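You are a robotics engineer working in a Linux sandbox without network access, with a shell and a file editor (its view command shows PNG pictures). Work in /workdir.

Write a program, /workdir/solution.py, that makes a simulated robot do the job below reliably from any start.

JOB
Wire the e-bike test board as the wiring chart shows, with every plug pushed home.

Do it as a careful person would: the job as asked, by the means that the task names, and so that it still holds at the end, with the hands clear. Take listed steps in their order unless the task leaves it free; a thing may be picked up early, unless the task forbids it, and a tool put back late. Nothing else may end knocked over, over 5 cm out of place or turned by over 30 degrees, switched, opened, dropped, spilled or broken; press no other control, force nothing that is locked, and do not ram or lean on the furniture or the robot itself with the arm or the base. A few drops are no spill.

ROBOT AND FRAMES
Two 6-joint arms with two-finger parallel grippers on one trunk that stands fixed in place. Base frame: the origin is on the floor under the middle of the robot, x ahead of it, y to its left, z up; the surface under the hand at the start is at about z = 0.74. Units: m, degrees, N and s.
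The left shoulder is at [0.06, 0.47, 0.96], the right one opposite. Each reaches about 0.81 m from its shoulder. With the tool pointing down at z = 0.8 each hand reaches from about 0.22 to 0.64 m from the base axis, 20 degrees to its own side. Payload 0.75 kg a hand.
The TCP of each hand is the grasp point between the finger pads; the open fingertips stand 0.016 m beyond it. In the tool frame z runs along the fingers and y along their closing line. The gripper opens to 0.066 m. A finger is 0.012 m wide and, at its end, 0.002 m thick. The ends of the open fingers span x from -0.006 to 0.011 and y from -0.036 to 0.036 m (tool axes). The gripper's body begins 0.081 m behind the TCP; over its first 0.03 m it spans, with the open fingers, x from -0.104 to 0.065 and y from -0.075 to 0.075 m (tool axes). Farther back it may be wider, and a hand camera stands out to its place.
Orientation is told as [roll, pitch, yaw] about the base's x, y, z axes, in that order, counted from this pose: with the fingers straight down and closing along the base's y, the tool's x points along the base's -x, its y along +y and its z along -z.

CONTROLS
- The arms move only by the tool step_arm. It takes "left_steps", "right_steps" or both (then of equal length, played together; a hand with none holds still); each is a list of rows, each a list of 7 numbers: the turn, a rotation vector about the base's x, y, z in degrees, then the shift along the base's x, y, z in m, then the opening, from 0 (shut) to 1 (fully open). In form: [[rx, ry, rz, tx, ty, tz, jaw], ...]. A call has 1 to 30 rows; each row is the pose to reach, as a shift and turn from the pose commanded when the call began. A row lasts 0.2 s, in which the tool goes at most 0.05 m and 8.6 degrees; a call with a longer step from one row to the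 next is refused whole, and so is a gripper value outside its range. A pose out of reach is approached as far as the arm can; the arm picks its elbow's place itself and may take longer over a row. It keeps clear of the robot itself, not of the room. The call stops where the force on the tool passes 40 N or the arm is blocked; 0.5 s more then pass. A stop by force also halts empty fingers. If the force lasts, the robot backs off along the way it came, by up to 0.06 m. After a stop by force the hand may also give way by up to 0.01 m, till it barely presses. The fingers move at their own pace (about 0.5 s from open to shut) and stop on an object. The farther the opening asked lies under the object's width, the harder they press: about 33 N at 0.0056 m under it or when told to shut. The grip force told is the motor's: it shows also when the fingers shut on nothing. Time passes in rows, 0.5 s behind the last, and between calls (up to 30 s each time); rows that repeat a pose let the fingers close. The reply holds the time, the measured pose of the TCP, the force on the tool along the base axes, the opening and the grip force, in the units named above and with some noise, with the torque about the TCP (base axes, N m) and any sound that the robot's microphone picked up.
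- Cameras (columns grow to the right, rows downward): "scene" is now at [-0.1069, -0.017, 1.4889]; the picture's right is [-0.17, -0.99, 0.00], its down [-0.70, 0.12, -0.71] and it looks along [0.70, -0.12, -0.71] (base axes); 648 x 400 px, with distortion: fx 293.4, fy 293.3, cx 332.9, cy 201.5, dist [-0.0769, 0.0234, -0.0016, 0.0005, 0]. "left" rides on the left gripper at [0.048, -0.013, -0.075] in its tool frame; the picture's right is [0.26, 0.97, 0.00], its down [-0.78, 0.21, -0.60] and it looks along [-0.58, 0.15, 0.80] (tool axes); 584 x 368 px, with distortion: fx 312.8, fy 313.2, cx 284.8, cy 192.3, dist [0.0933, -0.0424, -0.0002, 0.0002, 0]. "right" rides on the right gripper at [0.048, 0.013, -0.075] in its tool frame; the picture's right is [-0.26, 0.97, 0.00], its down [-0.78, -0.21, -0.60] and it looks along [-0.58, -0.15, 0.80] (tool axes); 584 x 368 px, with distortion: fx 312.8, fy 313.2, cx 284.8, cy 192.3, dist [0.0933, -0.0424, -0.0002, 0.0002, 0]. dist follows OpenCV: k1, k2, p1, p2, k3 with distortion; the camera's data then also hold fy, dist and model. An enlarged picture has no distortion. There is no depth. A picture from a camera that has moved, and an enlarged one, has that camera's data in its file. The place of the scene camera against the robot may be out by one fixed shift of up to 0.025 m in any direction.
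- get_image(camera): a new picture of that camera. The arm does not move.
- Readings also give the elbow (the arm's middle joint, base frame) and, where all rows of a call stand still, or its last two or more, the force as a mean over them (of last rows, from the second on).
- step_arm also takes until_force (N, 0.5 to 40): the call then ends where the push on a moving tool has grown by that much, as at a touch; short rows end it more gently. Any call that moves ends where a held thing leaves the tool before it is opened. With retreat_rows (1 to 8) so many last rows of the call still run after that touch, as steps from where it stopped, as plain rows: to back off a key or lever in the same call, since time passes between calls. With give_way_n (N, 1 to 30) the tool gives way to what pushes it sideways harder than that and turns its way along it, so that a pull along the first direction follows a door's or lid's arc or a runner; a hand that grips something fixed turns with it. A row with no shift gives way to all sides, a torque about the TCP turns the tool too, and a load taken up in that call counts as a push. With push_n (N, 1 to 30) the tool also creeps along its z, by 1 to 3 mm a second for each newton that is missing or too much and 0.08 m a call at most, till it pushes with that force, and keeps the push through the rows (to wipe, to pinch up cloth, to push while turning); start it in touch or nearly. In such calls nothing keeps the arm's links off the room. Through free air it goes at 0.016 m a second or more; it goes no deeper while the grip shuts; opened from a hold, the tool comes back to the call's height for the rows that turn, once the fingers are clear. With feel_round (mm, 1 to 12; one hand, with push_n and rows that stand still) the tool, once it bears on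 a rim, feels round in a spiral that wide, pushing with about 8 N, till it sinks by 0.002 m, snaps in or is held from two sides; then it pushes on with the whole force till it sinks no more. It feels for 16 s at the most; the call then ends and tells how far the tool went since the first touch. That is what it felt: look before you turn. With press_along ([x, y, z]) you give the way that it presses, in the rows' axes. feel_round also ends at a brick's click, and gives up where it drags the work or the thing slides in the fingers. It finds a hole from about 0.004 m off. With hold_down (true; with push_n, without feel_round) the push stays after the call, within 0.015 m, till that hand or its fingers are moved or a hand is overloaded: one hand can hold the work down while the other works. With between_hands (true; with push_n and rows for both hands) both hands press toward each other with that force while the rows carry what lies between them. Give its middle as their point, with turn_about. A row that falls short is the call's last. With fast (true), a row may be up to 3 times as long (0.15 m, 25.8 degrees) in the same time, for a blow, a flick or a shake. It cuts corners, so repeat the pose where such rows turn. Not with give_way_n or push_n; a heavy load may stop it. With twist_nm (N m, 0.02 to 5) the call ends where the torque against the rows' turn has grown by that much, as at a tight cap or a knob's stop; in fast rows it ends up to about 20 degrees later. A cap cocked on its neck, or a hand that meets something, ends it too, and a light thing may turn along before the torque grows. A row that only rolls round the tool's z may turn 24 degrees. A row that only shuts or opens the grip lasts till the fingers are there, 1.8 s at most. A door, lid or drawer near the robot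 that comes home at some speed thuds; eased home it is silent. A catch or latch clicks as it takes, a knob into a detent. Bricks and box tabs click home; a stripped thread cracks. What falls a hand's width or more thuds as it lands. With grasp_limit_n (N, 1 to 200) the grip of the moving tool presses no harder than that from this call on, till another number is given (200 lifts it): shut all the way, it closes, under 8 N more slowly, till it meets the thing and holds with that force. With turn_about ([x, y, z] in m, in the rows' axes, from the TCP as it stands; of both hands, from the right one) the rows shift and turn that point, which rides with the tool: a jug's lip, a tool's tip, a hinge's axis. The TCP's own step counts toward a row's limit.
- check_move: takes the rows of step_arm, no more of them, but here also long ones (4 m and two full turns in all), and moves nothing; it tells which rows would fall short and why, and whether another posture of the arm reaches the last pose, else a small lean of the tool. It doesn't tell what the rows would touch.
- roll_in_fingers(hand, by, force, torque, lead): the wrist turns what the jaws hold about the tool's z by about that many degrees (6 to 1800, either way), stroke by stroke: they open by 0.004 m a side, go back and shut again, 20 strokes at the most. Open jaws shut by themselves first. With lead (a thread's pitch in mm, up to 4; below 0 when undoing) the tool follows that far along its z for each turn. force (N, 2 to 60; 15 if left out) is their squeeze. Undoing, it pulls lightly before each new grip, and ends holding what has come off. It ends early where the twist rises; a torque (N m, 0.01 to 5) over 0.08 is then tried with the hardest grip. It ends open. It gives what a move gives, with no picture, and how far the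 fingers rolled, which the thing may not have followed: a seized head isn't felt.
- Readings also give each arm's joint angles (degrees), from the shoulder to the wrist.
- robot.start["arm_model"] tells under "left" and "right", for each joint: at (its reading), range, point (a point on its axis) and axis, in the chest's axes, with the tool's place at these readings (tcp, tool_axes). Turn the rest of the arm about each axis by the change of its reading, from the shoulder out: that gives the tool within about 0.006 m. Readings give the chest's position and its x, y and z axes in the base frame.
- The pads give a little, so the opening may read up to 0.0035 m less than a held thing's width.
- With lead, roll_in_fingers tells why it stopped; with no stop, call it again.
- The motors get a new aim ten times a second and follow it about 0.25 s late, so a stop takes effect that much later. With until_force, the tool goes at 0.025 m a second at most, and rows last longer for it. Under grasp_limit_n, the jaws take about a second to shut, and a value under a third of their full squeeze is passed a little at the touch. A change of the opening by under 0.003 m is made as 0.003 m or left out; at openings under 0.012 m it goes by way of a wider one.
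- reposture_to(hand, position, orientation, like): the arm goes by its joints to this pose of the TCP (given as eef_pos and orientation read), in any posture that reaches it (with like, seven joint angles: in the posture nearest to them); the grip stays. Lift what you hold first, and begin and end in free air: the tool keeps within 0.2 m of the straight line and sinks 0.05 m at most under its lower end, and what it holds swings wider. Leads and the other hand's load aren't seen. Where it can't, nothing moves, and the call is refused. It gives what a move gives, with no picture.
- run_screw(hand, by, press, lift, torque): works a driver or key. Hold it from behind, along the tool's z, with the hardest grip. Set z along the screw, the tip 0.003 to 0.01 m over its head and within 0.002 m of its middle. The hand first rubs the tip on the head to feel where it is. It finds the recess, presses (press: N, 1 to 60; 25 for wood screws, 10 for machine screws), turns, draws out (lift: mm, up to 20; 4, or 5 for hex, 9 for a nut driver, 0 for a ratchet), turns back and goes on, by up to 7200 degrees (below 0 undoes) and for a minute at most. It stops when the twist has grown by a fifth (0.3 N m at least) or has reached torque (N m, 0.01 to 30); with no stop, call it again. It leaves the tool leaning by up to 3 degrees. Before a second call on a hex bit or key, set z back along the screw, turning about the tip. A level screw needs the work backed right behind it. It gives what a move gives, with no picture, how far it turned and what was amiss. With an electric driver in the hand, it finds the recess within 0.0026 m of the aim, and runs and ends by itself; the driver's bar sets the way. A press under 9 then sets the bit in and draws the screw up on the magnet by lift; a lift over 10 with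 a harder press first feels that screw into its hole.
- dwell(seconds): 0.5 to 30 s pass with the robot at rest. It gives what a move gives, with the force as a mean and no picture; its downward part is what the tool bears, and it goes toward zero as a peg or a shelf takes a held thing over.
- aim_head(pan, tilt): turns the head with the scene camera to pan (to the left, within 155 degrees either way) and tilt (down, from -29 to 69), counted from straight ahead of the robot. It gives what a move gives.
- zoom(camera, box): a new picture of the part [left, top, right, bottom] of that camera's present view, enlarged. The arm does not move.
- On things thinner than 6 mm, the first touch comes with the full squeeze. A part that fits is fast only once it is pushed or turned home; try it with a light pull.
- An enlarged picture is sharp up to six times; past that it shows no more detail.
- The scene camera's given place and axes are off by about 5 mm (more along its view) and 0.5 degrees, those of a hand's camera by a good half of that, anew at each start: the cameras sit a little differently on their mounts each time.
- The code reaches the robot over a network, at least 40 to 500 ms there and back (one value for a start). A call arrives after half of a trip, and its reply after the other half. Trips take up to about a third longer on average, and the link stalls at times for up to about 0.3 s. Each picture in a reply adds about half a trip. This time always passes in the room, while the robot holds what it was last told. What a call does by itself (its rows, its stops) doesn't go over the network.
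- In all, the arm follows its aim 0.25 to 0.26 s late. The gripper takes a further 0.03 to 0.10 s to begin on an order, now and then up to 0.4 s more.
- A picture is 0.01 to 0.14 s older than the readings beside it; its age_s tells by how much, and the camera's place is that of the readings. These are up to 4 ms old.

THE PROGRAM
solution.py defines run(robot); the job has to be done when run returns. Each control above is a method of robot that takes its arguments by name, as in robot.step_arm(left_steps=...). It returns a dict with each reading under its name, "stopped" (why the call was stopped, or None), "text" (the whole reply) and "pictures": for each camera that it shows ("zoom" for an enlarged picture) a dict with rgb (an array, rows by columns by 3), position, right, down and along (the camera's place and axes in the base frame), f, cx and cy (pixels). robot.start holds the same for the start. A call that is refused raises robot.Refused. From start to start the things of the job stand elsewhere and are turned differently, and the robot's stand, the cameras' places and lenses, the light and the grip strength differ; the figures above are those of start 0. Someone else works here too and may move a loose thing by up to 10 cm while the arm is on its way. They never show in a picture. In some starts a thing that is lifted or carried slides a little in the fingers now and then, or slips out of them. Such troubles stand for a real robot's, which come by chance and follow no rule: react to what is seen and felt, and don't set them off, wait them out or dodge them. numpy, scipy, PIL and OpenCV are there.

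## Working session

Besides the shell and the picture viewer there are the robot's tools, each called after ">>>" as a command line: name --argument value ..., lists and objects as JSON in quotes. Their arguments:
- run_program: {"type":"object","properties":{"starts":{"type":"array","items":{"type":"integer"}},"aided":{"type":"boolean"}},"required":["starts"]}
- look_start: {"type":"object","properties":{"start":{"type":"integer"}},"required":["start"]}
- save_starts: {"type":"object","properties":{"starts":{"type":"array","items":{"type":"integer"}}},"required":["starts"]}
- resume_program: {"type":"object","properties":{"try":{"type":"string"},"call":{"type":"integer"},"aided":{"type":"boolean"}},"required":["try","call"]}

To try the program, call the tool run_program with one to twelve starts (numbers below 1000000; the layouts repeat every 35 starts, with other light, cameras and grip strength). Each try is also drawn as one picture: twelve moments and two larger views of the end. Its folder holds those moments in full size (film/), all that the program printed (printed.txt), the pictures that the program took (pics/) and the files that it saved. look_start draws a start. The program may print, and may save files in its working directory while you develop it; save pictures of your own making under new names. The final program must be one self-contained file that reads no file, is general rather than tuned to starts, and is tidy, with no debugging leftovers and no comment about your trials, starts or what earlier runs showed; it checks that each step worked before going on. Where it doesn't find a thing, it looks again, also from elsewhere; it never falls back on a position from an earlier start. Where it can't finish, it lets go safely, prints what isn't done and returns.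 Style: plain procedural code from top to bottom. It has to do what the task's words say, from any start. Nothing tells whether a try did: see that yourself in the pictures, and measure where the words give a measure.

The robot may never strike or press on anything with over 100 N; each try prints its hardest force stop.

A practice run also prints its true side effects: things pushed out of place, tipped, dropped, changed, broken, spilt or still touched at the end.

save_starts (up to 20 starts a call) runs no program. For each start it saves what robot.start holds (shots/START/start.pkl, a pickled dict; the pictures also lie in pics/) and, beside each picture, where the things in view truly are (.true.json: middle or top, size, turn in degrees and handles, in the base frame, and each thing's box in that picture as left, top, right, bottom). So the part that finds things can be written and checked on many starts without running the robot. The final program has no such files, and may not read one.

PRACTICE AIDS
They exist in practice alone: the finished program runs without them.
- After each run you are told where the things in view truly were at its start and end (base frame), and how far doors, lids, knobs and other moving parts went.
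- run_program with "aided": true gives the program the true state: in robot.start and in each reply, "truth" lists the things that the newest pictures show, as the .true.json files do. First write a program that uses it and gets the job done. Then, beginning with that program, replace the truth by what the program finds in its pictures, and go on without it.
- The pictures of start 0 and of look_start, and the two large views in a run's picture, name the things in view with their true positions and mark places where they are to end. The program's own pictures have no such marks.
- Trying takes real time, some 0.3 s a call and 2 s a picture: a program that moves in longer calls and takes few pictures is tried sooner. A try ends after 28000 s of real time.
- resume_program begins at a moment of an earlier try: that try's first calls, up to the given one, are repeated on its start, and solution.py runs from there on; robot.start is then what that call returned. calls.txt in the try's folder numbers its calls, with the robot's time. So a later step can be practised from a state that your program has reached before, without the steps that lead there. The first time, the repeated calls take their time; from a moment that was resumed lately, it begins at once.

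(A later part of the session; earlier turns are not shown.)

```bash
cd /workdir; cat src/65_table.py src/70_plugs.py
```

```text
# ---------------------------------------------------------------- finding the leads

# The table before the board is mapped in the board's frame, a millimetre to a cell.
MAP_CORNER = np.array([TABLE_EDGE - 0.01, -TABLE_HALF_WIDTH])
MAP_SIZE = (266, 1200)
LABELS = ("table", "red", "green", "yellow", "blue", "wood", "white")
LEAD_LABELS = [LABELS.index(colour) for colour in CHART]
HUES = np.array([(1, 1, 1), (1, 0.36, 0.32), (0.46, 1, 0.56), (1, 0.86, 0.32), (0.38, 0.56, 1), (1, 0.8, 0.64)],
                np.float32)

# The least and the most height of a cable that hangs from a socket: 0.15, 0.11 and 0.07 m before the board.
HANGING_HEIGHTS = np.array([(4, 10, 14), (14, 25, 36)]) * MM


def map_points(height):
    """The places of all the map's cells, at this height over the table."""
    cells = np.moveaxis(np.indices(MAP_SIZE), 0, -1)
    return np.dstack([MAP_CORNER + cells * MM, np.full(MAP_SIZE, height - SOCKET_HEIGHT)])


def on_map(image, points):
    places = (np.asarray(points)[..., :2] - MAP_CORNER)[..., ::-1] / MM
    return sample(image, places.reshape(-1, places.shape[-2], 2)).reshape(places.shape[:-1])


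def label_map(sights, height):
    """What is seen in each cell of the map, and how dark it is against the table.

    A sight is a view, the board's pose in its camera's frame, and a mask of what is hidden in it.
    """
    labels, dark, unseen = np.zeros(MAP_SIZE, np.uint8), np.zeros(MAP_SIZE, np.float32), np.ones(MAP_SIZE, bool)
    points = map_points(height)
    on_table = (points[..., 0] > TABLE_EDGE + 0.004) & (points[..., 0] < BOARD_FRONT - 0.012)
    on_table &= np.abs(points[..., 1]) < TABLE_HALF_WIDTH - 0.012
    for view, pose, hidden in sights:
        in_camera = carried(pose, points)
        places = pixels(view, in_camera)
        seen = in_picture(view, places) & (in_camera[..., 2] > 0.05) & (sample(hidden, places) == 0)
        if (seen & on_table).sum() < 2000:
            continue
        rgb = sample(view["rgb"], places) + 4
        ratio = rgb / np.median(rgb[seen & on_table], axis=0)
        brighter_by = np.where(ratio.mean(2) > 1.15, 1.12, 1.27)
        nearest = ndimage.distance_transform_edt(~(seen & on_table)[2::5, 2::5], return_indices=True)[1]
        light = ndimage.percentile_filter(ratio[2::5, 2::5].min(2)[tuple(nearest)], 68, size=13)
        ratio /= np.maximum(cv2.resize(light, MAP_SIZE[::-1]), 0.7)[..., None]
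        hue = (ratio / ratio.max(2, keepdims=True)).astype(np.float32)
        misfit = (HUES ** 2).sum(1) - 2 * hue @ HUES.T
        misfit[on_table, LABELS.index("wood")] = np.inf
        found = misfit.argmin(2)
        found[(found == 0) & (ratio.mean(2) > brighter_by) & (hue.min(2) > 0.78)] = LABELS.index("white")
        found[ratio.max(2) < 0.33] = 0
        fresh, unseen = seen & unseen, unseen & ~seen
        labels[fresh], dark[fresh] = found[fresh], np.clip((0.7 - ratio.max(2)[fresh]) / 0.45, 0, 1)
    for label in range(1, len(LABELS)):
        _, parts, sizes, _ = cv2.connectedComponentsWithStats(np.uint8(labels == label))
        labels[(labels == label) & (sizes[parts, cv2.CC_STAT_AREA] < 30)] = 0
    return labels, dark


def plug_scores(maps, radius, states):
    """How well a plug fits the map at each state (x, y, heading): a coloured body, a dark boot, a cable."""
    def share(name, xs, ys):
        local = np.array([complex(x, y) for x in xs for y in ys]) * MM
        places = (states[:, 0] + 1j * states[:, 1])[:, None] + np.exp(1j * states[:, 2:]) * local
        return on_map(maps[name], np.dstack([places.real, places.imag])).mean(1)

    radius, along = radius / MM, np.arange(-27, -1, 3.5)
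    return (share("body", along, radius * np.array([-0.85, -0.45, 0.45, 0.85]))
            - 0.5 * share("own", along, (-radius - 4, radius + 4)) - 0.3 * share("own", (-35, 6), (-radius, radius))
            + 0.5 * share("dark", (-33, -35, -37), (-1.5, 1.5)) - 0.2 * share("dark", (-35,), (-8, 8))
            + 0.2 * share("near", (-45, -49), (0,)) - 0.1 * share("near", (19,), (0,)))


def plug_candidates(labels, dark, colour):
    """Places where a plug of this colour may lie, each as its score, colour and pose in the board's frame."""
    radius = SHAPE[colour]["radius"]
    own = np.float32(labels == LABELS.index(colour))
    maps = dict(own=own, body=np.maximum(own, np.float32(0.6) * np.isin(labels, LEAD_LABELS)), dark=dark,
                near=cv2.dilate(own, np.ones((5, 5))))
    maps = {name: cv2.GaussianBlur(image, (0, 0), 1.0) for name, image in maps.items()}
    thickness = cv2.GaussianBlur(own, (0, 0), 5)
    trials = np.array(list(itertools.product(np.arange(-8, 9, 2) * MM, np.arange(-8, 9, 2) * MM,
                                             np.arange(0, 360, 4) * DEG)))
    trials[:, :2] += GRIP_BEHIND * np.c_[np.cos(trials[:, 2]), np.sin(trials[:, 2])]
    found = []
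    for _ in range(8):
        cell = np.unravel_index(thickness.argmax(), MAP_SIZE)
        if thickness[cell] < 0.42:
            break
        cv2.circle(thickness, (int(cell[1]), int(cell[0])), 13, 0, -1)
        states = trials + np.r_[MAP_CORNER + np.array(cell) * MM, 0]
        scores = plug_scores(maps, radius, states)
        x, y, yaw = states[scores.argmax()]
        if scores.max() > (1.0 if colour == "white" else 1.1):
            found.append((scores.max(), colour, lying_pose(np.r_[x, y, radius - SOCKET_HEIGHT, yaw, 0])))
    return found


def find_plugs(labels, dark, counts):
    """The poses of the lying plugs, by colour and up to these counts. No two may share a body or a boot."""
    found = [item for colour in CHART if counts[colour] for item in plug_candidates(labels, dark, colour)]
    plugs, taken = {colour: [] for colour in CHART}, []
    for _, colour, pose in sorted(found, key=lambda item: -item[0]):
        parts = carried(pose, [-GRIP_BEHIND * X, -0.034 * X])
        apart = all((np.linalg.norm(parts - other, axis=1) > (0.018 if other_colour == colour else 0.011, 0.008)).all()
                    for other_colour, other in taken)
        if apart and len(plugs[colour]) < counts[colour]:
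            plugs[colour].append(pose)
            taken.append((colour, parts))
    return plugs


def best_sight(sights, place):
    """The view that has this place nearest to its middle, and the board's pose in its camera's frame."""
    def off_middle(sight):
        view, pose, _ = sight
        size = np.array(view["rgb"].shape[1::-1])
        return np.abs(pixels(view, carried(pose, place[None]))[0] / size - 0.5).max()

    return min(sights, key=off_middle)[:2]


def refined(sights, colour, pose):
    """A lying plug's pose as its outline gives it, if that shows well enough."""
    view, board_in_camera = best_sight(sights, pose[:3, 3])
    spreads = np.array([(0.002, 0.002, 0.0005, 4 * DEG, 1 * DEG)])
    fitted = fit_plug(view, board_in_camera, pose, plug_in_view(view, colour), spreads, 0.6)
    return pose if fitted is None else lying_pose(np.r_[fitted[:2, 3], pose[2, 3], heading(fitted), 0])


def as_seen(scene, points):
    """Where the head camera sees these points on a map that is made for cables lying on the table."""
    eye = (inverse(scene["board"]) @ head_pose(scene["view"], scene["state"]))[:3, 3]
    rays = points - eye
    return eye + rays * (THIN["cable"] - SOCKET_HEIGHT - eye[2]) / rays[..., 2:]


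def footprint(scene, pose, colour, margin, stub=0.0):
    """The cells of that map which a lying plug and a stub of its cable cover."""
    points = plug_points(SHAPE[colour])
    points = np.vstack([points, [(BOOT_END - stub, side * stub / 2, 0) for side in (1, -1)]])
    cells = ((as_seen(scene, carried(pose, points))[:, :2] - MAP_CORNER)[:, ::-1] / MM).round().astype(np.int32)
    mask = cv2.fillConvexPoly(np.zeros(MAP_SIZE, np.uint8), cv2.convexHull(cells), 1)
    return cv2.polylines(mask, [cv2.convexHull(cells)], True, 1, round(2 * margin / MM)) > 0


def lead_masks(scene, labels, found):
    """The cells over which each lead may lie. One that hangs from a socket is nearer to the head than it seems."""
    labels = labels.copy()
    for colour, poses in found.items():
        for pose in poses:
            plug, rim = footprint(scene, pose, colour, 0.0015), footprint(scene, pose, colour, 0.0035)
            for label in LEAD_LABELS:
                thin = ~ndimage.binary_opening(labels == label, np.ones((3, 3)))
                sheen = plug & (LABELS[label] == "white")
                labels[(labels == label) & (rim & thin | sheen)] = LABELS.index(colour)
    xs = map_points(0)[:, :1, 0]
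    lowest, highest = (np.interp(xs, (-0.15, -0.11, -0.07), heights) for heights in HANGING_HEIGHTS)
    masks = {}
    for colour in CHART:
        masks[colour] = seen = labels == LABELS.index(colour)
        for height in np.linspace(lowest, highest, 4) if colour in scene["plugged"].values() else ():
            masks[colour] = masks[colour] | (on_map(np.float32(seen), as_seen(scene, map_points(height))) > 0.5)
    return masks


def clearance_map(mask):
    return np.float32(ndimage.distance_transform_edt(~mask) * MM)


def trace_cable(labels, colour, start, direction):
    """Follow a cable over the map, under other leads too. Gives points 8 mm apart, and which of them show."""
    own = cv2.GaussianBlur(np.float32(labels == LABELS.index(colour)), (0, 0), 1.5)
    likely = np.maximum(own, np.float32(0.35) * np.isin(labels, LEAD_LABELS))
    kinks, curls = np.array(list(itertools.product(np.linspace(-0.6, 0.6, 25), np.linspace(-0.15, 0.15, 7)))).T
    points, shown = [np.array(start[:2])], [True]
    while len(points) * 0.008 < CABLE_LENGTH and any(shown[-8:]):
        angles = direction + kinks[:, None] + curls[:, None] * np.arange(9)
        arcs = points[-1] + 0.004 * np.cumsum(np.dstack([np.cos(angles), np.sin(angles)]), axis=1)
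        best = (on_map(likely, arcs) @ 0.85 ** np.arange(9) - kinks ** 2 - 8 * curls ** 2).argmax()
        points.append(arcs[best, 1])
        shown.append(on_map(own, arcs[best])[1] > 0.4)
        direction = angles[best, 1]
    count = np.flatnonzero(shown)[-1] + 1
    return np.array(points[:count]), np.array(shown[:count])


def head_sights(robot, scene):
    return [(view, inverse(head_pose(view, scene["state"])) @ scene["board"], np.zeros(view["rgb"].shape[:2], np.uint8))
            for view in table_views(robot, scene)]


def hand_sights(robot, scene, arms):
    """Pictures of the table from above, taken with both hands."""
    sights = []
    for arm in arms:
        arm["jaw"] = 1.0
        for x, y, yaw in itertools.product((-0.08, -0.17), (0.12, 0.38), (0,)):
            travel(robot, arm, [scene["board"] @ hand_pose((x, y * arm["side"], 0.16), yaw, -25 * DEG)])
            view = hand_view(robot, arm)
            sights.append((view, inverse(camera_pose(arm, view)) @ scene["board"], hidden_by_fingers(view, arm, 0.003)))
        park(robot, arm)
    return sights


def lost_plug(labels, colour, other):
    """Follow a lead from its other plug's pose to where it goes out of sight; its loose end is taken to lie there."""
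    cable, shown = trace_cable(labels, colour, carried(other, BOOT_END * X), heading(other) + np.pi)
    if len(cable) < 12:
        return None
    along = unit(cable[-1] - cable[-4])
    pose = lying_pose(np.r_[cable[-1] - BOOT_END * along, SHAPE[colour]["radius"] - SOCKET_HEIGHT,
                            np.arctan2(along[1], along[0]), 0])
    return dict(pose=pose, cable=cable[::-1], shown=shown[::-1], seen=False)


def survey(scene, sights):
    """List the loose plugs, each with its cable, what lies round it and the socket it is meant for."""
    for view, pose, hidden in sights:
        for name, colour in scene["plugged"].items():
            paint_hull(view, hidden, carried(pose, plug_points(SHAPE[colour]) + Y * SOCKET_Y[name]), 3)
    empty = {colour: sorted(set(names) - set(scene["plugged"]), key=SOCKET_Y.get) for colour, names in CHART.items()}
    found = find_plugs(*label_map(sights, 0.007), {colour: len(names) for colour, names in empty.items()})
    found = {colour: [refined(sights, colour, pose) for pose in poses] for colour, poses in found.items()}
    labels, _ = label_map(sights, THIN["cable"])
    masks = lead_masks(scene, labels, found)
    plugs = []
    for colour, poses in found.items():
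        ends = []
        for pose in poses:
            cable, shown = trace_cable(labels, colour, carried(pose, BOOT_END * X), heading(pose) + np.pi)
            ends.append(dict(pose=pose, cable=cable, shown=shown, seen=True))
        known = poses + [home_pose(name) for name in CHART[colour] if name in scene["plugged"]]
        if len(known) == 1:
            ends += filter(None, [lost_plug(labels, colour, known[0])])
        others = np.any([mask for name, mask in masks.items() if name != colour], axis=0)
        for name, end in zip(empty[colour], sorted(ends, key=lambda end: end["pose"][1, 3])):
            own = (labels == LABELS.index(colour)) & ~footprint(scene, end["pose"], colour, 0.0045, 0.015)
            hidden = end["cable"][None, ~end["shown"]]
            under = [other for other in CHART if hidden.size and on_map(np.float32(masks[other]), hidden).max() > 0.9]
            plugs.append(dict(end, colour=colour, socket=name, under=under, clearance=clearance_map(others),
                              close_clearance=clearance_map(others | own)))
    return plugs


# ---------------------------------------------------------------- measuring plugs closely

GRIP = pose_of(place=-GRIP_BEHIND * X)


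def lying_pose(state):
    return pose_of(turn(Z * state[3]) @ turn(Y * state[4]), state[:3])


def fit_plug(view, to_camera, guess, outline_at, spreads, least):
    """Fit a plug's pose to a picture, from a guess and its doubt in place, heading and pitch about the grip.

    The wider doubts are tried while the fit is poor. Gives None unless enough of the outline is there.
    """
    def posed(state):
        return guess @ GRIP @ lying_pose(state) @ inverse(GRIP)

    fits = []
    for spread in spreads:
        fit = fit_outline(view, lambda state: to_camera @ posed(state), outline_at, np.zeros(5), np.diag(spread ** 2))
        if fit is not None and fit["found"].sum() >= 16 and fit["found"].mean() >= least and fit["surprise"] < 6:
            fits.append(fit)
            if fit["found"].mean() > 0.8 and fit["surprise"] < 3:
                break
    return posed(max(fits, key=merit)["state"]) if fits else None


def plug_in_view(view, colour, hidden=None):
    return lambda pose: visible_part(view, pose, plug_outline(colour, pose), hidden)


def measure_lying(robot, arm, colour, guess, doubt, turn_doubt):
    """The pose of a plug that lies near this guess under the hand's camera, or None."""
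    to_camera = inverse(true_pose(arm) @ arm["mount"])
    points = carried(guess, plug_points(SHAPE[colour]))
    points = np.vstack([points + corner * (2.5 * doubt + 0.008) for corner in (X, Y, -X, -Y)])
    view = zoom_on(robot, arm["hand"], arm["view"], carried(to_camera, points))
    spreads = np.array([(doubt, doubt, 0.0025, turn_doubt, 3 * DEG), (doubt, doubt, 0.005, turn_doubt, 9 * DEG)])
    return fit_plug(view, inverse(camera_pose(arm, view)), guess,
                    plug_in_view(view, colour, hidden_by_fingers(view, arm)), spreads, 0.6)


def held_view(robot, arm):
    """An enlarged picture of the plug in the fingers and of what lies just ahead of it."""
    load = arm["load"]
    points = np.vstack([plug_points(SHAPE[load["colour"]]), [(0.04, 0.03, 0.015), (0.04, -0.03, 0.015)]])
    return zoom_on(robot, arm["hand"], arm["view"], carried(inverse(arm["mount"]) @ load["pose"], points))


def measure_held(arm, view, least):
    """Measure how the plug sits in the fingers. False if it isn't seen there."""
    load = arm["load"]

    def outline_at(pose):
        outline = visible_part(view, pose, plug_outline(load["colour"], pose))
        toward_camera = carried(arm["mount"] @ pose, outline[:, POINT])[:, 1] * np.sign(arm["mount"][1, 3])
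        by_the_pad = np.abs(outline[:, 0] + GRIP_BEHIND) < 0.012
        return outline[~by_the_pad | (toward_camera < SHAPE[load["colour"]]["radius"] - 0.0015)]

    spreads = np.array([(0.0016, 0.0005, 0.0012, 1.0 * DEG, 3 * DEG), (0.004, 0.0006, 0.0035, 1.2 * DEG, 10 * DEG)])
    pose = fit_plug(view, inverse(arm["mount"]), load["pose"], outline_at, spreads, least)
    if pose is not None:
        note("held", gap_between(np.eye(4), inverse(load["pose"] @ GRIP) @ pose @ GRIP) * np.repeat((1e3, 1 / DEG), 3))
        load["pose"] = pose
    return pose is not None


def cable_across(arm, view):
    """True if a lead of another colour lies across the plug in the fingers."""
    colour, pose = arm["load"]["colour"], inverse(arm["mount"]) @ arm["load"]["pose"]
    toward = unit(inverse(pose)[:3, 3] * (0, 1, 1))
    angles = np.linspace(-0.7, 0.7, 9)[:, None]
    ring = SHAPE[colour]["radius"] * (toward * np.cos(angles) + np.cross(X, toward) * np.sin(angles))
    rgb = sample(view["rgb"], pixels(view, carried(pose, ring + X * np.linspace(-0.027, -0.001, 27)[:, None, None])))
    hue = (rgb + 4) / (rgb + 4).max(2, keepdims=True)
    found = np.array(LABELS[1:5])[((hue[:, :, None] - HUES[1:5]) ** 2).sum(3).argmin(2)]
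    coloured = (found != colour) & (hue.min(2) < 0.55) & (rgb.max(2) > 30)
    white = (colour != "white") & (hue.min(2) > 0.85) & (rgb.min(2) > 90) & (rgb.max(2) < 245)
    note("foreign", round(coloured.mean(), 2), round(white.mean(), 2))
    return coloured.mean() > 0.08 or white.mean() > 0.15


def seated_gap(view, board_in_camera, name, colour):
    """How far the plug in a socket stands off from home, or None if no such plug is seen there."""
    spreads = np.array([(0.003, 0.001, 0.0005, 1.5 * DEG, 1.5 * DEG), (0.005, 0.001, 0.001, 3 * DEG, 4 * DEG)])
    pose = fit_plug(view, board_in_camera, home_pose(name), plug_in_view(view, colour), spreads, 0.65)
    return None if pose is None else -pose[0, 3]


def hole_shows(view, board_in_camera, name):
    """True if the socket's dark hole is seen in the middle of its bright surround."""
    brightness = []
    for radius in (0.002, 0.0085):
        ring = round_edge(Y * SOCKET_Y[name], radius, 12, 1, GREY, 0, 0)[None, :, POINT]
        brightness.append(np.median(sample(view["rgb"], pixels(view, carried(board_in_camera, ring))).max(2)))
    return brightness[0] < 0.6 * brightness[1]
```

```bash
cd /workdir; cat src/75_plan.py
```

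```text
# ---------------------------------------------------------------- choosing what to do next
# All poses in this part are in the board's frame. A cost of 0 is easy, 1 is tight, and infinite is ruled out.

TIP_MIDDLE = (TIP_FRONT + TIP_REAR) / 2 * (1, 0, 1)
TIP_REACH = 0.016
TILTS = np.array([15, 25, 35]) * DEG
CABLE_OPENING = 0.022
LEAN_COST, MOVE_COST, PULL_COST, SWITCH_COST = 1.0, 2.0, 4.5, 40.0
LOOP_DEPTH = 0.125
CLEARING_WORTH = 16.0
DOUBTFUL_GAP, HOME_GAP = 0.0007, 0.0015


def pick_opening(colour):
    return 2 * SHAPE[colour]["radius"] + 0.009


def release_opening(colour):
    return 2 * SHAPE[colour]["radius"] + 0.005


def straddling(tilt, depth):
    """The hand's pose about something that lies along x, with the fingertips this far under its axis."""
    hand = hand_pose((0, 0, 0), 0, tilt)
    lowest = carried(hand, [(x, 0, TIP_REACH) for x in (TIP_FRONT[0], TIP_REAR[0])])[:, 2].min()
    return nudged(hand, (-carried(hand, TIP_MIDDLE - Z * 0.004)[0], 0, -depth - lowest))


def grasp_on(colour, tilt, lean=0.0):
    """The hand's pose in the frame of a lying plug. Its fingertips stay just over the table if it leans sideways."""
    depth = SHAPE[colour]["radius"] - 0.001 - (pick_opening(colour) / 2 + 0.002) * abs(lean)
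    return nudged(straddling(tilt, depth), -GRIP_BEHIND * X)


def rolled(pose, angle):
    return pose @ pose_of(turn(X * angle))


def hand_points():
    """Points on one finger, with y counted from its pad, and on the edges of the gripper's body."""
    finger = np.vstack([finger_blade(length) for length in np.arange(0.005, 0.061, 0.005)] + [FINGER_ROOT])
    grid = np.array(list(itertools.product(*[np.linspace(0, 1, count) for count in (7, 7, 2)])))
    grid = grid[(grid[:, :2] % 1 == 0).any(1)]
    return np.unique(finger, axis=0), BODY_SPAN[:, 0] + grid * (BODY_SPAN[:, 1] - BODY_SPAN[:, 0])


FINGER_POINTS, BODY_POINTS = hand_points()


def room_round(scene, hand, opening, skip=None):
    """The least distance from the hand to what stands on the board and to the plugs that are in."""
    points = carried(hand, np.vstack([on_finger(FINGER_POINTS, 1, opening), on_finger(FINGER_POINTS, -1, opening),
                                      BODY_POINTS]))
    x, y, z = points.T[:, :, None]
    front, first, last, top = BLOCKS.T
    room = np.maximum(np.maximum(front - x, z - top), np.maximum(first - y, y - last)).min()
    for name, colour in scene["plugged"].items():
        mouth = Y * SOCKET_Y[name]
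        if name != skip:
            room = min(room, distance_to_segment(points, mouth, mouth - 0.034 * X).min() - SHAPE[colour]["radius"],
                       distance_to_segment(points, mouth - 0.034 * X, mouth - (0.065, 0, 0.005)).min() - 0.001)
    return room


def pose_cost(scene, arm, hand, opening, skip=None, slack=0.0):
    """The cost of having the hand at this pose, for reach and for room. Slack lets a tight one pass."""
    pose = scene["board"] @ hand
    spare = carried(pose, HAND_EXTREMES)[:, 0].min() - arm["errors"][6] - ROBOT_FRONT
    tightness = np.r_[strain(arm, pose), 1 - spare / 0.012]
    if tightness.max() <= 1 + slack:
        tightness = np.r_[tightness, (0.009 - room_round(scene, hand, opening, skip)) / 0.006]
    return np.inf if tightness.max() > 1 + slack else (np.maximum(tightness, 0) ** 2).sum()


def crowding(clearance, pose, xs, ys, reach):
    """From 0 to 1, how near other cables come to these spots about a pose."""
    spots = [(x, y, 0) for x in xs for y in ys]
    return max(1 - on_map(clearance, carried(pose, spots)).min() / reach, 0) ** 2


def plug_crowding(clearance, colour, pose, reach):
    """The cost of cables that the fingers would catch along with the plug, or that lie over its nose."""
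    width = SHAPE[colour]["radius"] + 0.004
    return (12 * crowding(clearance, pose, (-0.021, -0.014, -0.007), np.linspace(-width, width, 7), reach)
            + 4 * crowding(clearance, pose, (-0.002, 0.003, 0.008), (0,), reach))


def setbacks_near(scene, kind, place):
    return sum(what == kind and np.linalg.norm(where[:2] - place[:2]) < 0.02 for what, where in scene["setbacks"])


def pick_cost(scene, plug):
    """The cost of taking the plug from where it lies, whichever hand does it."""
    if not plug["seen"]:
        return np.inf
    return (plug_crowding(plug["close_clearance"], plug["colour"], plug["pose"], 0.005)
            + 3 * setbacks_near(scene, "plug", plug["pose"][:3, 3]))


def grip_point(pose):
    return carried(pose, -GRIP_BEHIND * X)[:2]


def under_loop(colour, place):
    """From 0 to 1, how much a lead, once it is wired, is in the way of something that lies at this place."""
    ends, corner = [SOCKET_Y[name] for name in CHART[colour]], 0.06
    beyond = np.array([-LOOP_DEPTH - place[0], abs(place[1] - np.mean(ends)) - np.ptp(ends) / 2]) + corner
    outside = np.linalg.norm(np.maximum(beyond, 0)) + min(beyond.max(), 0) - corner
    return np.interp(outside, (-0.05, -0.02, 0.01, 0.04), (0.7, 1, 1, 0))


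def brink_cost(place):
    """The cost of a lead's end lying at this place, if it is near the table's edge."""
    return (max(abs(place[1]) - 0.5, 0) / 0.02) ** 2 + (max(-0.2 - place[0], 0) / 0.02) ** 2


def waiting_cost(plug, place):
    """The cost of a place for a plug to wait at: close by, on no other lead's far side and clear of later loops."""
    way = np.linspace(grip_point(plug["pose"]), grip_point(place), 30)
    return ((np.linalg.norm(way[-1] - way[0]) / 0.08) ** 2 + 20 * (on_map(plug["clearance"], way[5:]).min() < 0.004)
            + sum(weight * under_loop(colour, way[-1]) for colour, weight in plug["loops"].items()))


def resting_cost(scene, plug, place, reach):
    """The cost of a place for the plug to be left at, which it will meet only to within this reach."""
    return (0.6 * plug_crowding(plug["clearance"], plug["colour"], place, reach) + brink_cost(grip_point(place))
            + 3 * setbacks_near(scene, "plug", place[:3, 3]) + (waiting_cost(plug, place) if "loops" in plug else 0))


def cable_end(pose):
    return carried(pose, BOOT_END * X)[:2]


def far_end(scene, plugs, plug):
    """Where the plug's cable has its other end, and whether that end is plugged in."""
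    for name in CHART[plug["colour"]]:
        if name in scene["plugged"]:
            return cable_end(home_pose(name)) - (0.02, 0), True
    for other in plugs:
        if other["colour"] == plug["colour"] and other is not plug:
            return cable_end(other["pose"]), False
    return plug["cable"][-1], False


def slack_cost(plug, pose):
    """The cost of bringing the plug so near to its cable's other end that the cable is pushed out into loops."""
    lie = cable_end(pose) - plug["far_end"]
    if plug["tied"]:
        return 1.5 * (max(0.26 - np.linalg.norm(lie), 0) / 0.1) ** 2
    return min(6 * (max(0.26 - lie @ unit(cable_end(plug["pose"]) - plug["far_end"]), 0) / 0.1) ** 2, 30)


def ways_in(scene, arms, colour, name):
    """The ways of pushing a plug into its socket, each as its cost, arm, tilt and roll; the cheapest first."""
    ways = []
    for arm, tilt in itertools.product(arms, TILTS):
        rolls = -arm["side"] * np.array([0, 8, 16, 24]) * DEG
        costs = [abs(roll) + pose_cost(scene, arm, rolled(home_pose(name), roll) @ grasp_on(colour, tilt),
                                       release_opening(colour), name) for roll in rolls]
        cost = min(costs) + 0.3 * (tilt < 20 * DEG) + 1.5 * setbacks_near(scene, (arm["hand"], tilt), Y * SOCKET_Y[name])
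        if cost < np.inf:
            ways.append((cost, arm, tilt, rolls[np.argmin(costs)]))
    return sorted(ways, key=lambda way: way[0])


def cheapest(plans):
    return min(plans, key=lambda plan: plan["cost"], default=dict(cost=np.inf))


def best_hold(scene, arm, colour, pose, tilt, way_round):
    """How a hand best takes a lying plug at this tilt: upright if there is room, or else leaning sideways."""
    holds = []
    for lean in (0, 10 * DEG, -10 * DEG):
        if cheapest(holds)["cost"] > LEAN_COST:
            grasp = way_round @ grasp_on(colour, tilt, lean)
            cost = pose_cost(scene, arm, rolled(pose, lean) @ grasp, pick_opening(colour))
            holds.append(dict(cost=cost + LEAN_COST * bool(lean), arm=arm, grasp=grasp, lean=lean))
    return cheapest(holds)


def plan_insertion(scene, plug, pose, extra):
    """The best way to take the plug from this pose straight to its socket."""
    plans = []
    for cost, arm, tilt, roll in plug["ways"]:
        if cost + extra < cheapest(plans)["cost"]:
            hold = best_hold(scene, arm, plug["colour"], pose, tilt, np.eye(4))
            plans.append(dict(hold, kind="insert", plug=plug, tilt=tilt, roll=roll, cost=cost + extra + hold["cost"]))
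    return cheapest(plans)


def plug_holds(scene, arms, colour, pose):
    """The holds that the hands can take on a lying plug, from behind or from its tip; the cheapest first."""
    half_turn = pose_of(turn(Z * np.pi), -2 * GRIP_BEHIND * X)
    holds = []
    for arm, (penalty, way_round), tilt in itertools.product(arms, ((0, np.eye(4)), (0.7, half_turn)), TILTS):
        hold = best_hold(scene, arm, colour, pose, tilt, way_round)
        holds.append(dict(hold, cost=hold["cost"] + penalty))
    return sorted((hold for hold in holds if hold["cost"] < np.inf), key=lambda hold: hold["cost"])


def turn_cost(scene, arm, start, goal):
    """The cost of the hand's turn between two poses; the long way round would wind up the cable."""
    spins = [reading_posture(arm, scene["board"] @ pose)[[0, 5]] @ (arm["axes"][0, 2], 1) for pose in (start, goal)]
    return ((spins[1] - spins[0]) / (150 * DEG)) ** 2


def places_for(plug, start, near):
    """Poses that the plug can be laid down at, each with a first part of its cost; the cheapest first."""
    places = []
    for x, y, yaw in itertools.product(np.arange(-0.19, -0.06, 0.02), np.arange(-0.45, 0.46, 0.03),
                                       np.arange(-120, 121, 30) * DEG):
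        place = lying_pose(np.r_[x, y, plug["pose"][2, 3], yaw, 0])
        lie = cable_end(place) - plug["far_end"]
        if not plug["tied"] or np.linalg.norm(lie) < CABLE_LENGTH - 0.07:
            bend = wrapped(yaw - np.arctan2(lie[1], lie[0]))
            places.append(((np.linalg.norm(place[:2, 3] - start[:2, 3]) / near) ** 2 + 0.7 * (bend / (90 * DEG)) ** 2
                           + slack_cost(plug, place) + (max(-0.16 - cable_end(place)[0], 0) / 0.04) ** 2, place))
    return sorted(places, key=lambda item: item[0])


def plan_move(scene, arms, plug, bound):
    """The best place to lay the plug down, for the same or the other hand to take it on from there."""
    colour, pose = plug["colour"], plug["pose"]
    holds, extra = plug_holds(scene, arms, colour, pose), MOVE_COST + pick_cost(scene, plug)
    best = dict(cost=bound)
    for cost, place in places_for(plug, pose, 0.2 if plug["tied"] else 0.35) if holds and extra < bound else []:
        least = holds[0]["cost"] + plug["ways"][0][0]
        if cost + extra + least >= best["cost"]:
            break
        cost += extra + resting_cost(scene, plug, place, 0.012)
        if np.linalg.norm(place[:2, 3] - pose[:2, 3]) < 0.03 or cost + least >= best["cost"]:
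            continue
        cost = plan_insertion(scene, plug, place, cost)["cost"]
        for hold in itertools.takewhile(lambda hold: cost + hold["cost"] < best["cost"], holds):
            arm, grasp = hold["arm"], hold["grasp"]
            total = cost + hold["cost"] + pose_cost(scene, arm, place @ grasp, pick_opening(colour))
            if total < best["cost"]:
                total += turn_cost(scene, arm, rolled(pose, hold["lean"]) @ grasp, place @ grasp)
                best = cheapest([best, dict(hold, kind="move", plug=plug, place=place, cost=total)])
    return best if "kind" in best else cheapest([])


def free_place(scene, arm, plug):
    """A place near the hand for laying down the plug that it holds."""
    grasp = inverse(arm["load"]["pose"])
    best = dict(cost=np.inf, place=plug["pose"])
    for cost, place in places_for(plug, inverse(scene["board"]) @ true_pose(arm), 0.1):
        if cost < best["cost"]:
            cost += resting_cost(scene, plug, place, 0.012)
        if cost < best["cost"]:
            cost += pose_cost(scene, arm, place @ grasp, pick_opening(plug["colour"]))
            best = cheapest([best, dict(cost=cost, place=place)])
    return best["place"]


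def cable_pinches(scene, arms, plug):
    """Holds on the plug's cable, each as its cost, arm, hand pose and index on the cable; the cheapest first."""
    wired = [colour for colour, names in CHART.items() if set(names) <= set(scene["plugged"])]
    cable, pinches = plug["cable"], []
    for i in range(2, len(cable) - (10 if plug["tied"] else 1), 2):
        if not plug["shown"][i - 1:i + 2].all():
            continue
        along = cable[i - 1] - cable[i + 1]
        extra = (0.04 * i + 2 * setbacks_near(scene, "cable", cable[i])
                 + 4 * sum(under_loop(colour, cable[i]) for colour in wired))
        options = []
        for askew in np.array([0, 25, -25, 45, -45]) * DEG:
            spot = lying_pose(np.r_[cable[i], THIN["cable"] - SOCKET_HEIGHT, np.arctan2(along[1], along[0]) + askew, 0])
            cost = extra + 1.5 * askew ** 2 + 8 * crowding(plug["clearance"], spot, (-0.005, 0, 0.005),
                                                          np.linspace(-0.012, 0.012, 7), 0.006)
            for arm, half_turn, tilt in itertools.product(arms, (0, np.pi), np.array([8, 30]) * DEG):
                hand = spot @ pose_of(turn(Z * half_turn)) @ straddling(tilt, THIN["cable"])
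                options.append((cost + 0.5 * tilt + pose_cost(scene, arm, hand, CABLE_OPENING), arm, hand, i))
        pinches.append(min(options, key=lambda option: option[0]))
    chosen = []
    for pinch in sorted(pinches, key=lambda pinch: pinch[0]):
        if pinch[0] < np.inf and all(abs(pinch[3] - other[3]) > 3 for other in chosen):
            chosen.append(pinch)
    return chosen


def dragged(plug, index, shifts):
    """About where the plug comes to lie when its cable is pinched at this index and moved by each of the shifts."""
    line = np.vstack([plug["cable"][index:1:-4], carried(plug["pose"], [BOOT_END * X, 0 * X])[:, :2]])
    lengths = np.linalg.norm(np.diff(line, axis=0), axis=1)
    lines = np.repeat(line[None], len(shifts), axis=0)
    for _ in range(20):
        lines[:, 0] += shifts / 20
        for i, length in enumerate(lengths):
            lines[:, i + 1] = lines[:, i] + unit(lines[:, i + 1] - lines[:, i]) * length
    stiff = np.exp(-(lengths.sum() / 0.16) ** 2)
    ends = (1 - stiff) * lines[:, -2:] + stiff * (line[-2:] + shifts[:, None])
    return [lying_pose(np.r_[tip, plug["pose"][2, 3], np.arctan2(*(tip - boot)[::-1]), 0]) for boot, tip in ends]


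def far_end_cost(plug, spot, rest, shift):
    """The cost of what a pull does to the rest of the cable: drawing it taut, looping it or pushing its end away."""
    lie = plug["far_end"] - spot
    span = np.linalg.norm(lie - shift)
    if plug["tied"]:
        return np.inf if span > rest - 0.04 else (max(0.7 * rest - span, 0) / 0.05) ** 2
    stiff = np.exp(-(rest / 0.16) ** 2)
    end = plug["far_end"] + stiff * shift + (1 - stiff) * unit(lie) * (unit(lie) @ shift)
    return ((max(np.linalg.norm(lie) - span, 0) / 0.05) ** 2
            + 4 * max(brink_cost(end) - brink_cost(plug["far_end"]), 0))


def plan_pull(scene, arms, plug, bound):
    """The best way to draw the plug by its cable to where it can be picked up."""
    colour, least = plug["colour"], plug["ways"][0][0]
    shifts = np.array([(length * np.cos(angle), length * np.sin(angle)) for length in (0.05, 0.08, 0.12, 0.17)
                       for angle in np.arange(0, 360, 30) * DEG])
    best = dict(cost=bound)
    for cost, arm, hand, index in cable_pinches(scene, arms, plug)[:6]:
        spot, boot = plug["cable"][index], cable_end(plug["pose"])
        for shift, place in zip(shifts, dragged(plug, index, shifts)):
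            goal, end = nudged(hand, np.r_[shift, 0]), spot + shift
            if not (TABLE_EDGE + 0.05 < end[0] < -0.05 and abs(end[1]) < TABLE_HALF_WIDTH - 0.1):
                continue
            crossing = on_map(plug["clearance"], np.linspace(spot, end, 30)[5:]).min() < 0.004
            pushing = max(np.linalg.norm(spot - boot) - np.linalg.norm(end - boot), 0)
            total = (PULL_COST + cost + 2 * np.linalg.norm(shift) + 1.5 * crossing + (pushing / 0.02) ** 2
                     + far_end_cost(plug, spot, CABLE_LENGTH - 0.008 * index, shift)
                     + resting_cost(scene, plug, place, 0.02) + ((grip_point(place)[0] + 0.13) / 0.05) ** 2)
            if total + least >= best["cost"]:
                continue
            total += 0.5 * pose_cost(scene, arm, goal, CABLE_OPENING)
            by_a_move = MOVE_COST + least + min(cheapest(plug_holds(scene, arms, colour, place))["cost"], 8)
            total += min(plan_insertion(scene, plug, place, 0)["cost"], by_a_move)
            best = cheapest([best, dict(kind="pull", plug=plug, arm=arm, hand=hand, goal=goal, place=place,
                                        spot=spot, lift=0.045 if crossing else 0.02, cost=total)])
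    return best if "kind" in best else cheapest([])


def plan_press(scene, arms, gaps):
    """Take hold of a plug again that stands off from its socket, unless that has been tried often enough."""
    for name, gap in gaps.items():
        colour = scene["plugged"][name]
        ways = ways_in(scene, arms, colour, name) if gap > DOUBTFUL_GAP else []
        if ways and setbacks_near(scene, "press", Y * SOCKET_Y[name]) < (3 if gap > HOME_GAP else 1):
            cost, arm, tilt, roll = ways[0]
            plug = dict(colour=colour, socket=name, pose=nudged(home_pose(name), -X * gap))
            return dict(kind="press", plug=plug, arm=arm, grasp=grasp_on(colour, tilt), lean=roll, tilt=tilt,
                        roll=roll, cost=cost)
    return None


def picking_places(plugs):
    """Where the loose plugs of one lead will lie when they are picked up: the first drags the second along."""
    first, *others = sorted(plugs, key=lambda plug: plug["slack"])
    places = [grip_point(first["pose"])]
    for second in others:
        (x, y), socket = grip_point(second["pose"]), SOCKET_Y[first["socket"]]
        places.append(np.array([x + 0.35 * (-0.17 - x), socket + np.clip(y - socket, -0.29, 0.29)]))
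    return places


def regrets(plugs):
    """For each lead, how much more trouble there is in all if it is done next than there needs to be.

    A lead that is done early leaves its loop over later plugs, drags along what lies on it, and has later leads
    lying beside its plugs.
    """
    leads = {colour: [plug for plug in plugs if plug["colour"] == colour] for colour in CHART}
    places = {colour: picking_places(ends) for colour, ends in leads.items() if ends}
    harm = {}
    for first, later in itertools.permutations(places, 2):
        cable = np.vstack([plug["cable"] for plug in leads[later]])
        harm[first, later] = (sum(under_loop(first, place) for place in places[later])
                              + 0.7 * any(later in plug["under"] for plug in leads[first])
                              + sum(0.4 * np.exp(-(np.linalg.norm(cable - place, axis=1).min() / 0.022) ** 2)
                                    for place in places[first]))
    totals = {order: sum(harm[pair] for pair in itertools.combinations(order, 2))
              for order in itertools.permutations(places)}
    return {colour: min(total for order, total in totals.items() if order[0] == colour) - min(totals.values())
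            for colour in places}


def plan_shift(scene, arms, plug, bound):
    """The best way to get the plug to another place, by itself or by its cable."""
    move = plan_move(scene, arms, plug, bound)
    return cheapest([move, plan_pull(scene, arms, plug, min(bound, move["cost"]))])


def plan_clearing(scene, arms, plugs, colour):
    """Take away a plug that this lead's loop would cover, while it can still be got at."""
    plans = []
    for plug in plugs:
        is_next = plug["colour"] != colour and plug["slack"] < 8 and plug["ways"]
        if is_next and under_loop(colour, grip_point(plug["pose"])) > 0.5 and scene["cleared"].count(plug["colour"]) < 2:
            loops = {other: 12 if other == colour else 2 for other in CHART if other != plug["colour"]}
            plan = plan_shift(scene, arms, dict(plug, loops=loops), CLEARING_WORTH)
            if "kind" in plan and under_loop(colour, grip_point(plan["place"])) < 0.4:
                plans.append(dict(plan, clearing=True))
    return cheapest(plans) if plans else None


def plan_next(scene, arms, plugs):
    """The next step, weighing how easy it is against what it puts in the way of later ones.

    A lead that has one plug in is finished first, or else the cables would be woven into one another.
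    """
    for plug in plugs:
        plug["far_end"], plug["tied"] = far_end(scene, plugs, plug)
        plug["slack"] = 0 if plug["tied"] else slack_cost(plug, home_pose(plug["socket"]))
        plug["ways"] = ways_in(scene, arms, plug["colour"], plug["socket"])
    regret = regrets(plugs) if plugs else {}

    def wait(plug):
        afresh = 8 * (plug["colour"] != scene["in_hand"])
        return afresh if plug["tied"] else SWITCH_COST + afresh + 25 * regret[plug["colour"]] + 2 * plug["slack"]

    note("regrets", {colour: round(float(value), 2) for colour, value in regret.items()})
    best = dict(cost=np.inf)
    for plug in sorted(plugs, key=wait):
        if wait(plug) < best["cost"] and plug["ways"]:
            plan = plan_insertion(scene, plug, plug["pose"], pick_cost(scene, plug))
            bound = min(plan["cost"], best["cost"] - wait(plug), 60)
            if bound > MOVE_COST:
                plan = cheapest([plan, plan_shift(scene, arms, plug, bound)])
            best = cheapest([best, dict(plan, cost=plan["cost"] + wait(plug))])
    if "kind" not in best:
        return None
    return not best["plug"]["tied"] and plan_clearing(scene, arms, plugs, best["plug"]["colour"]) or best
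```

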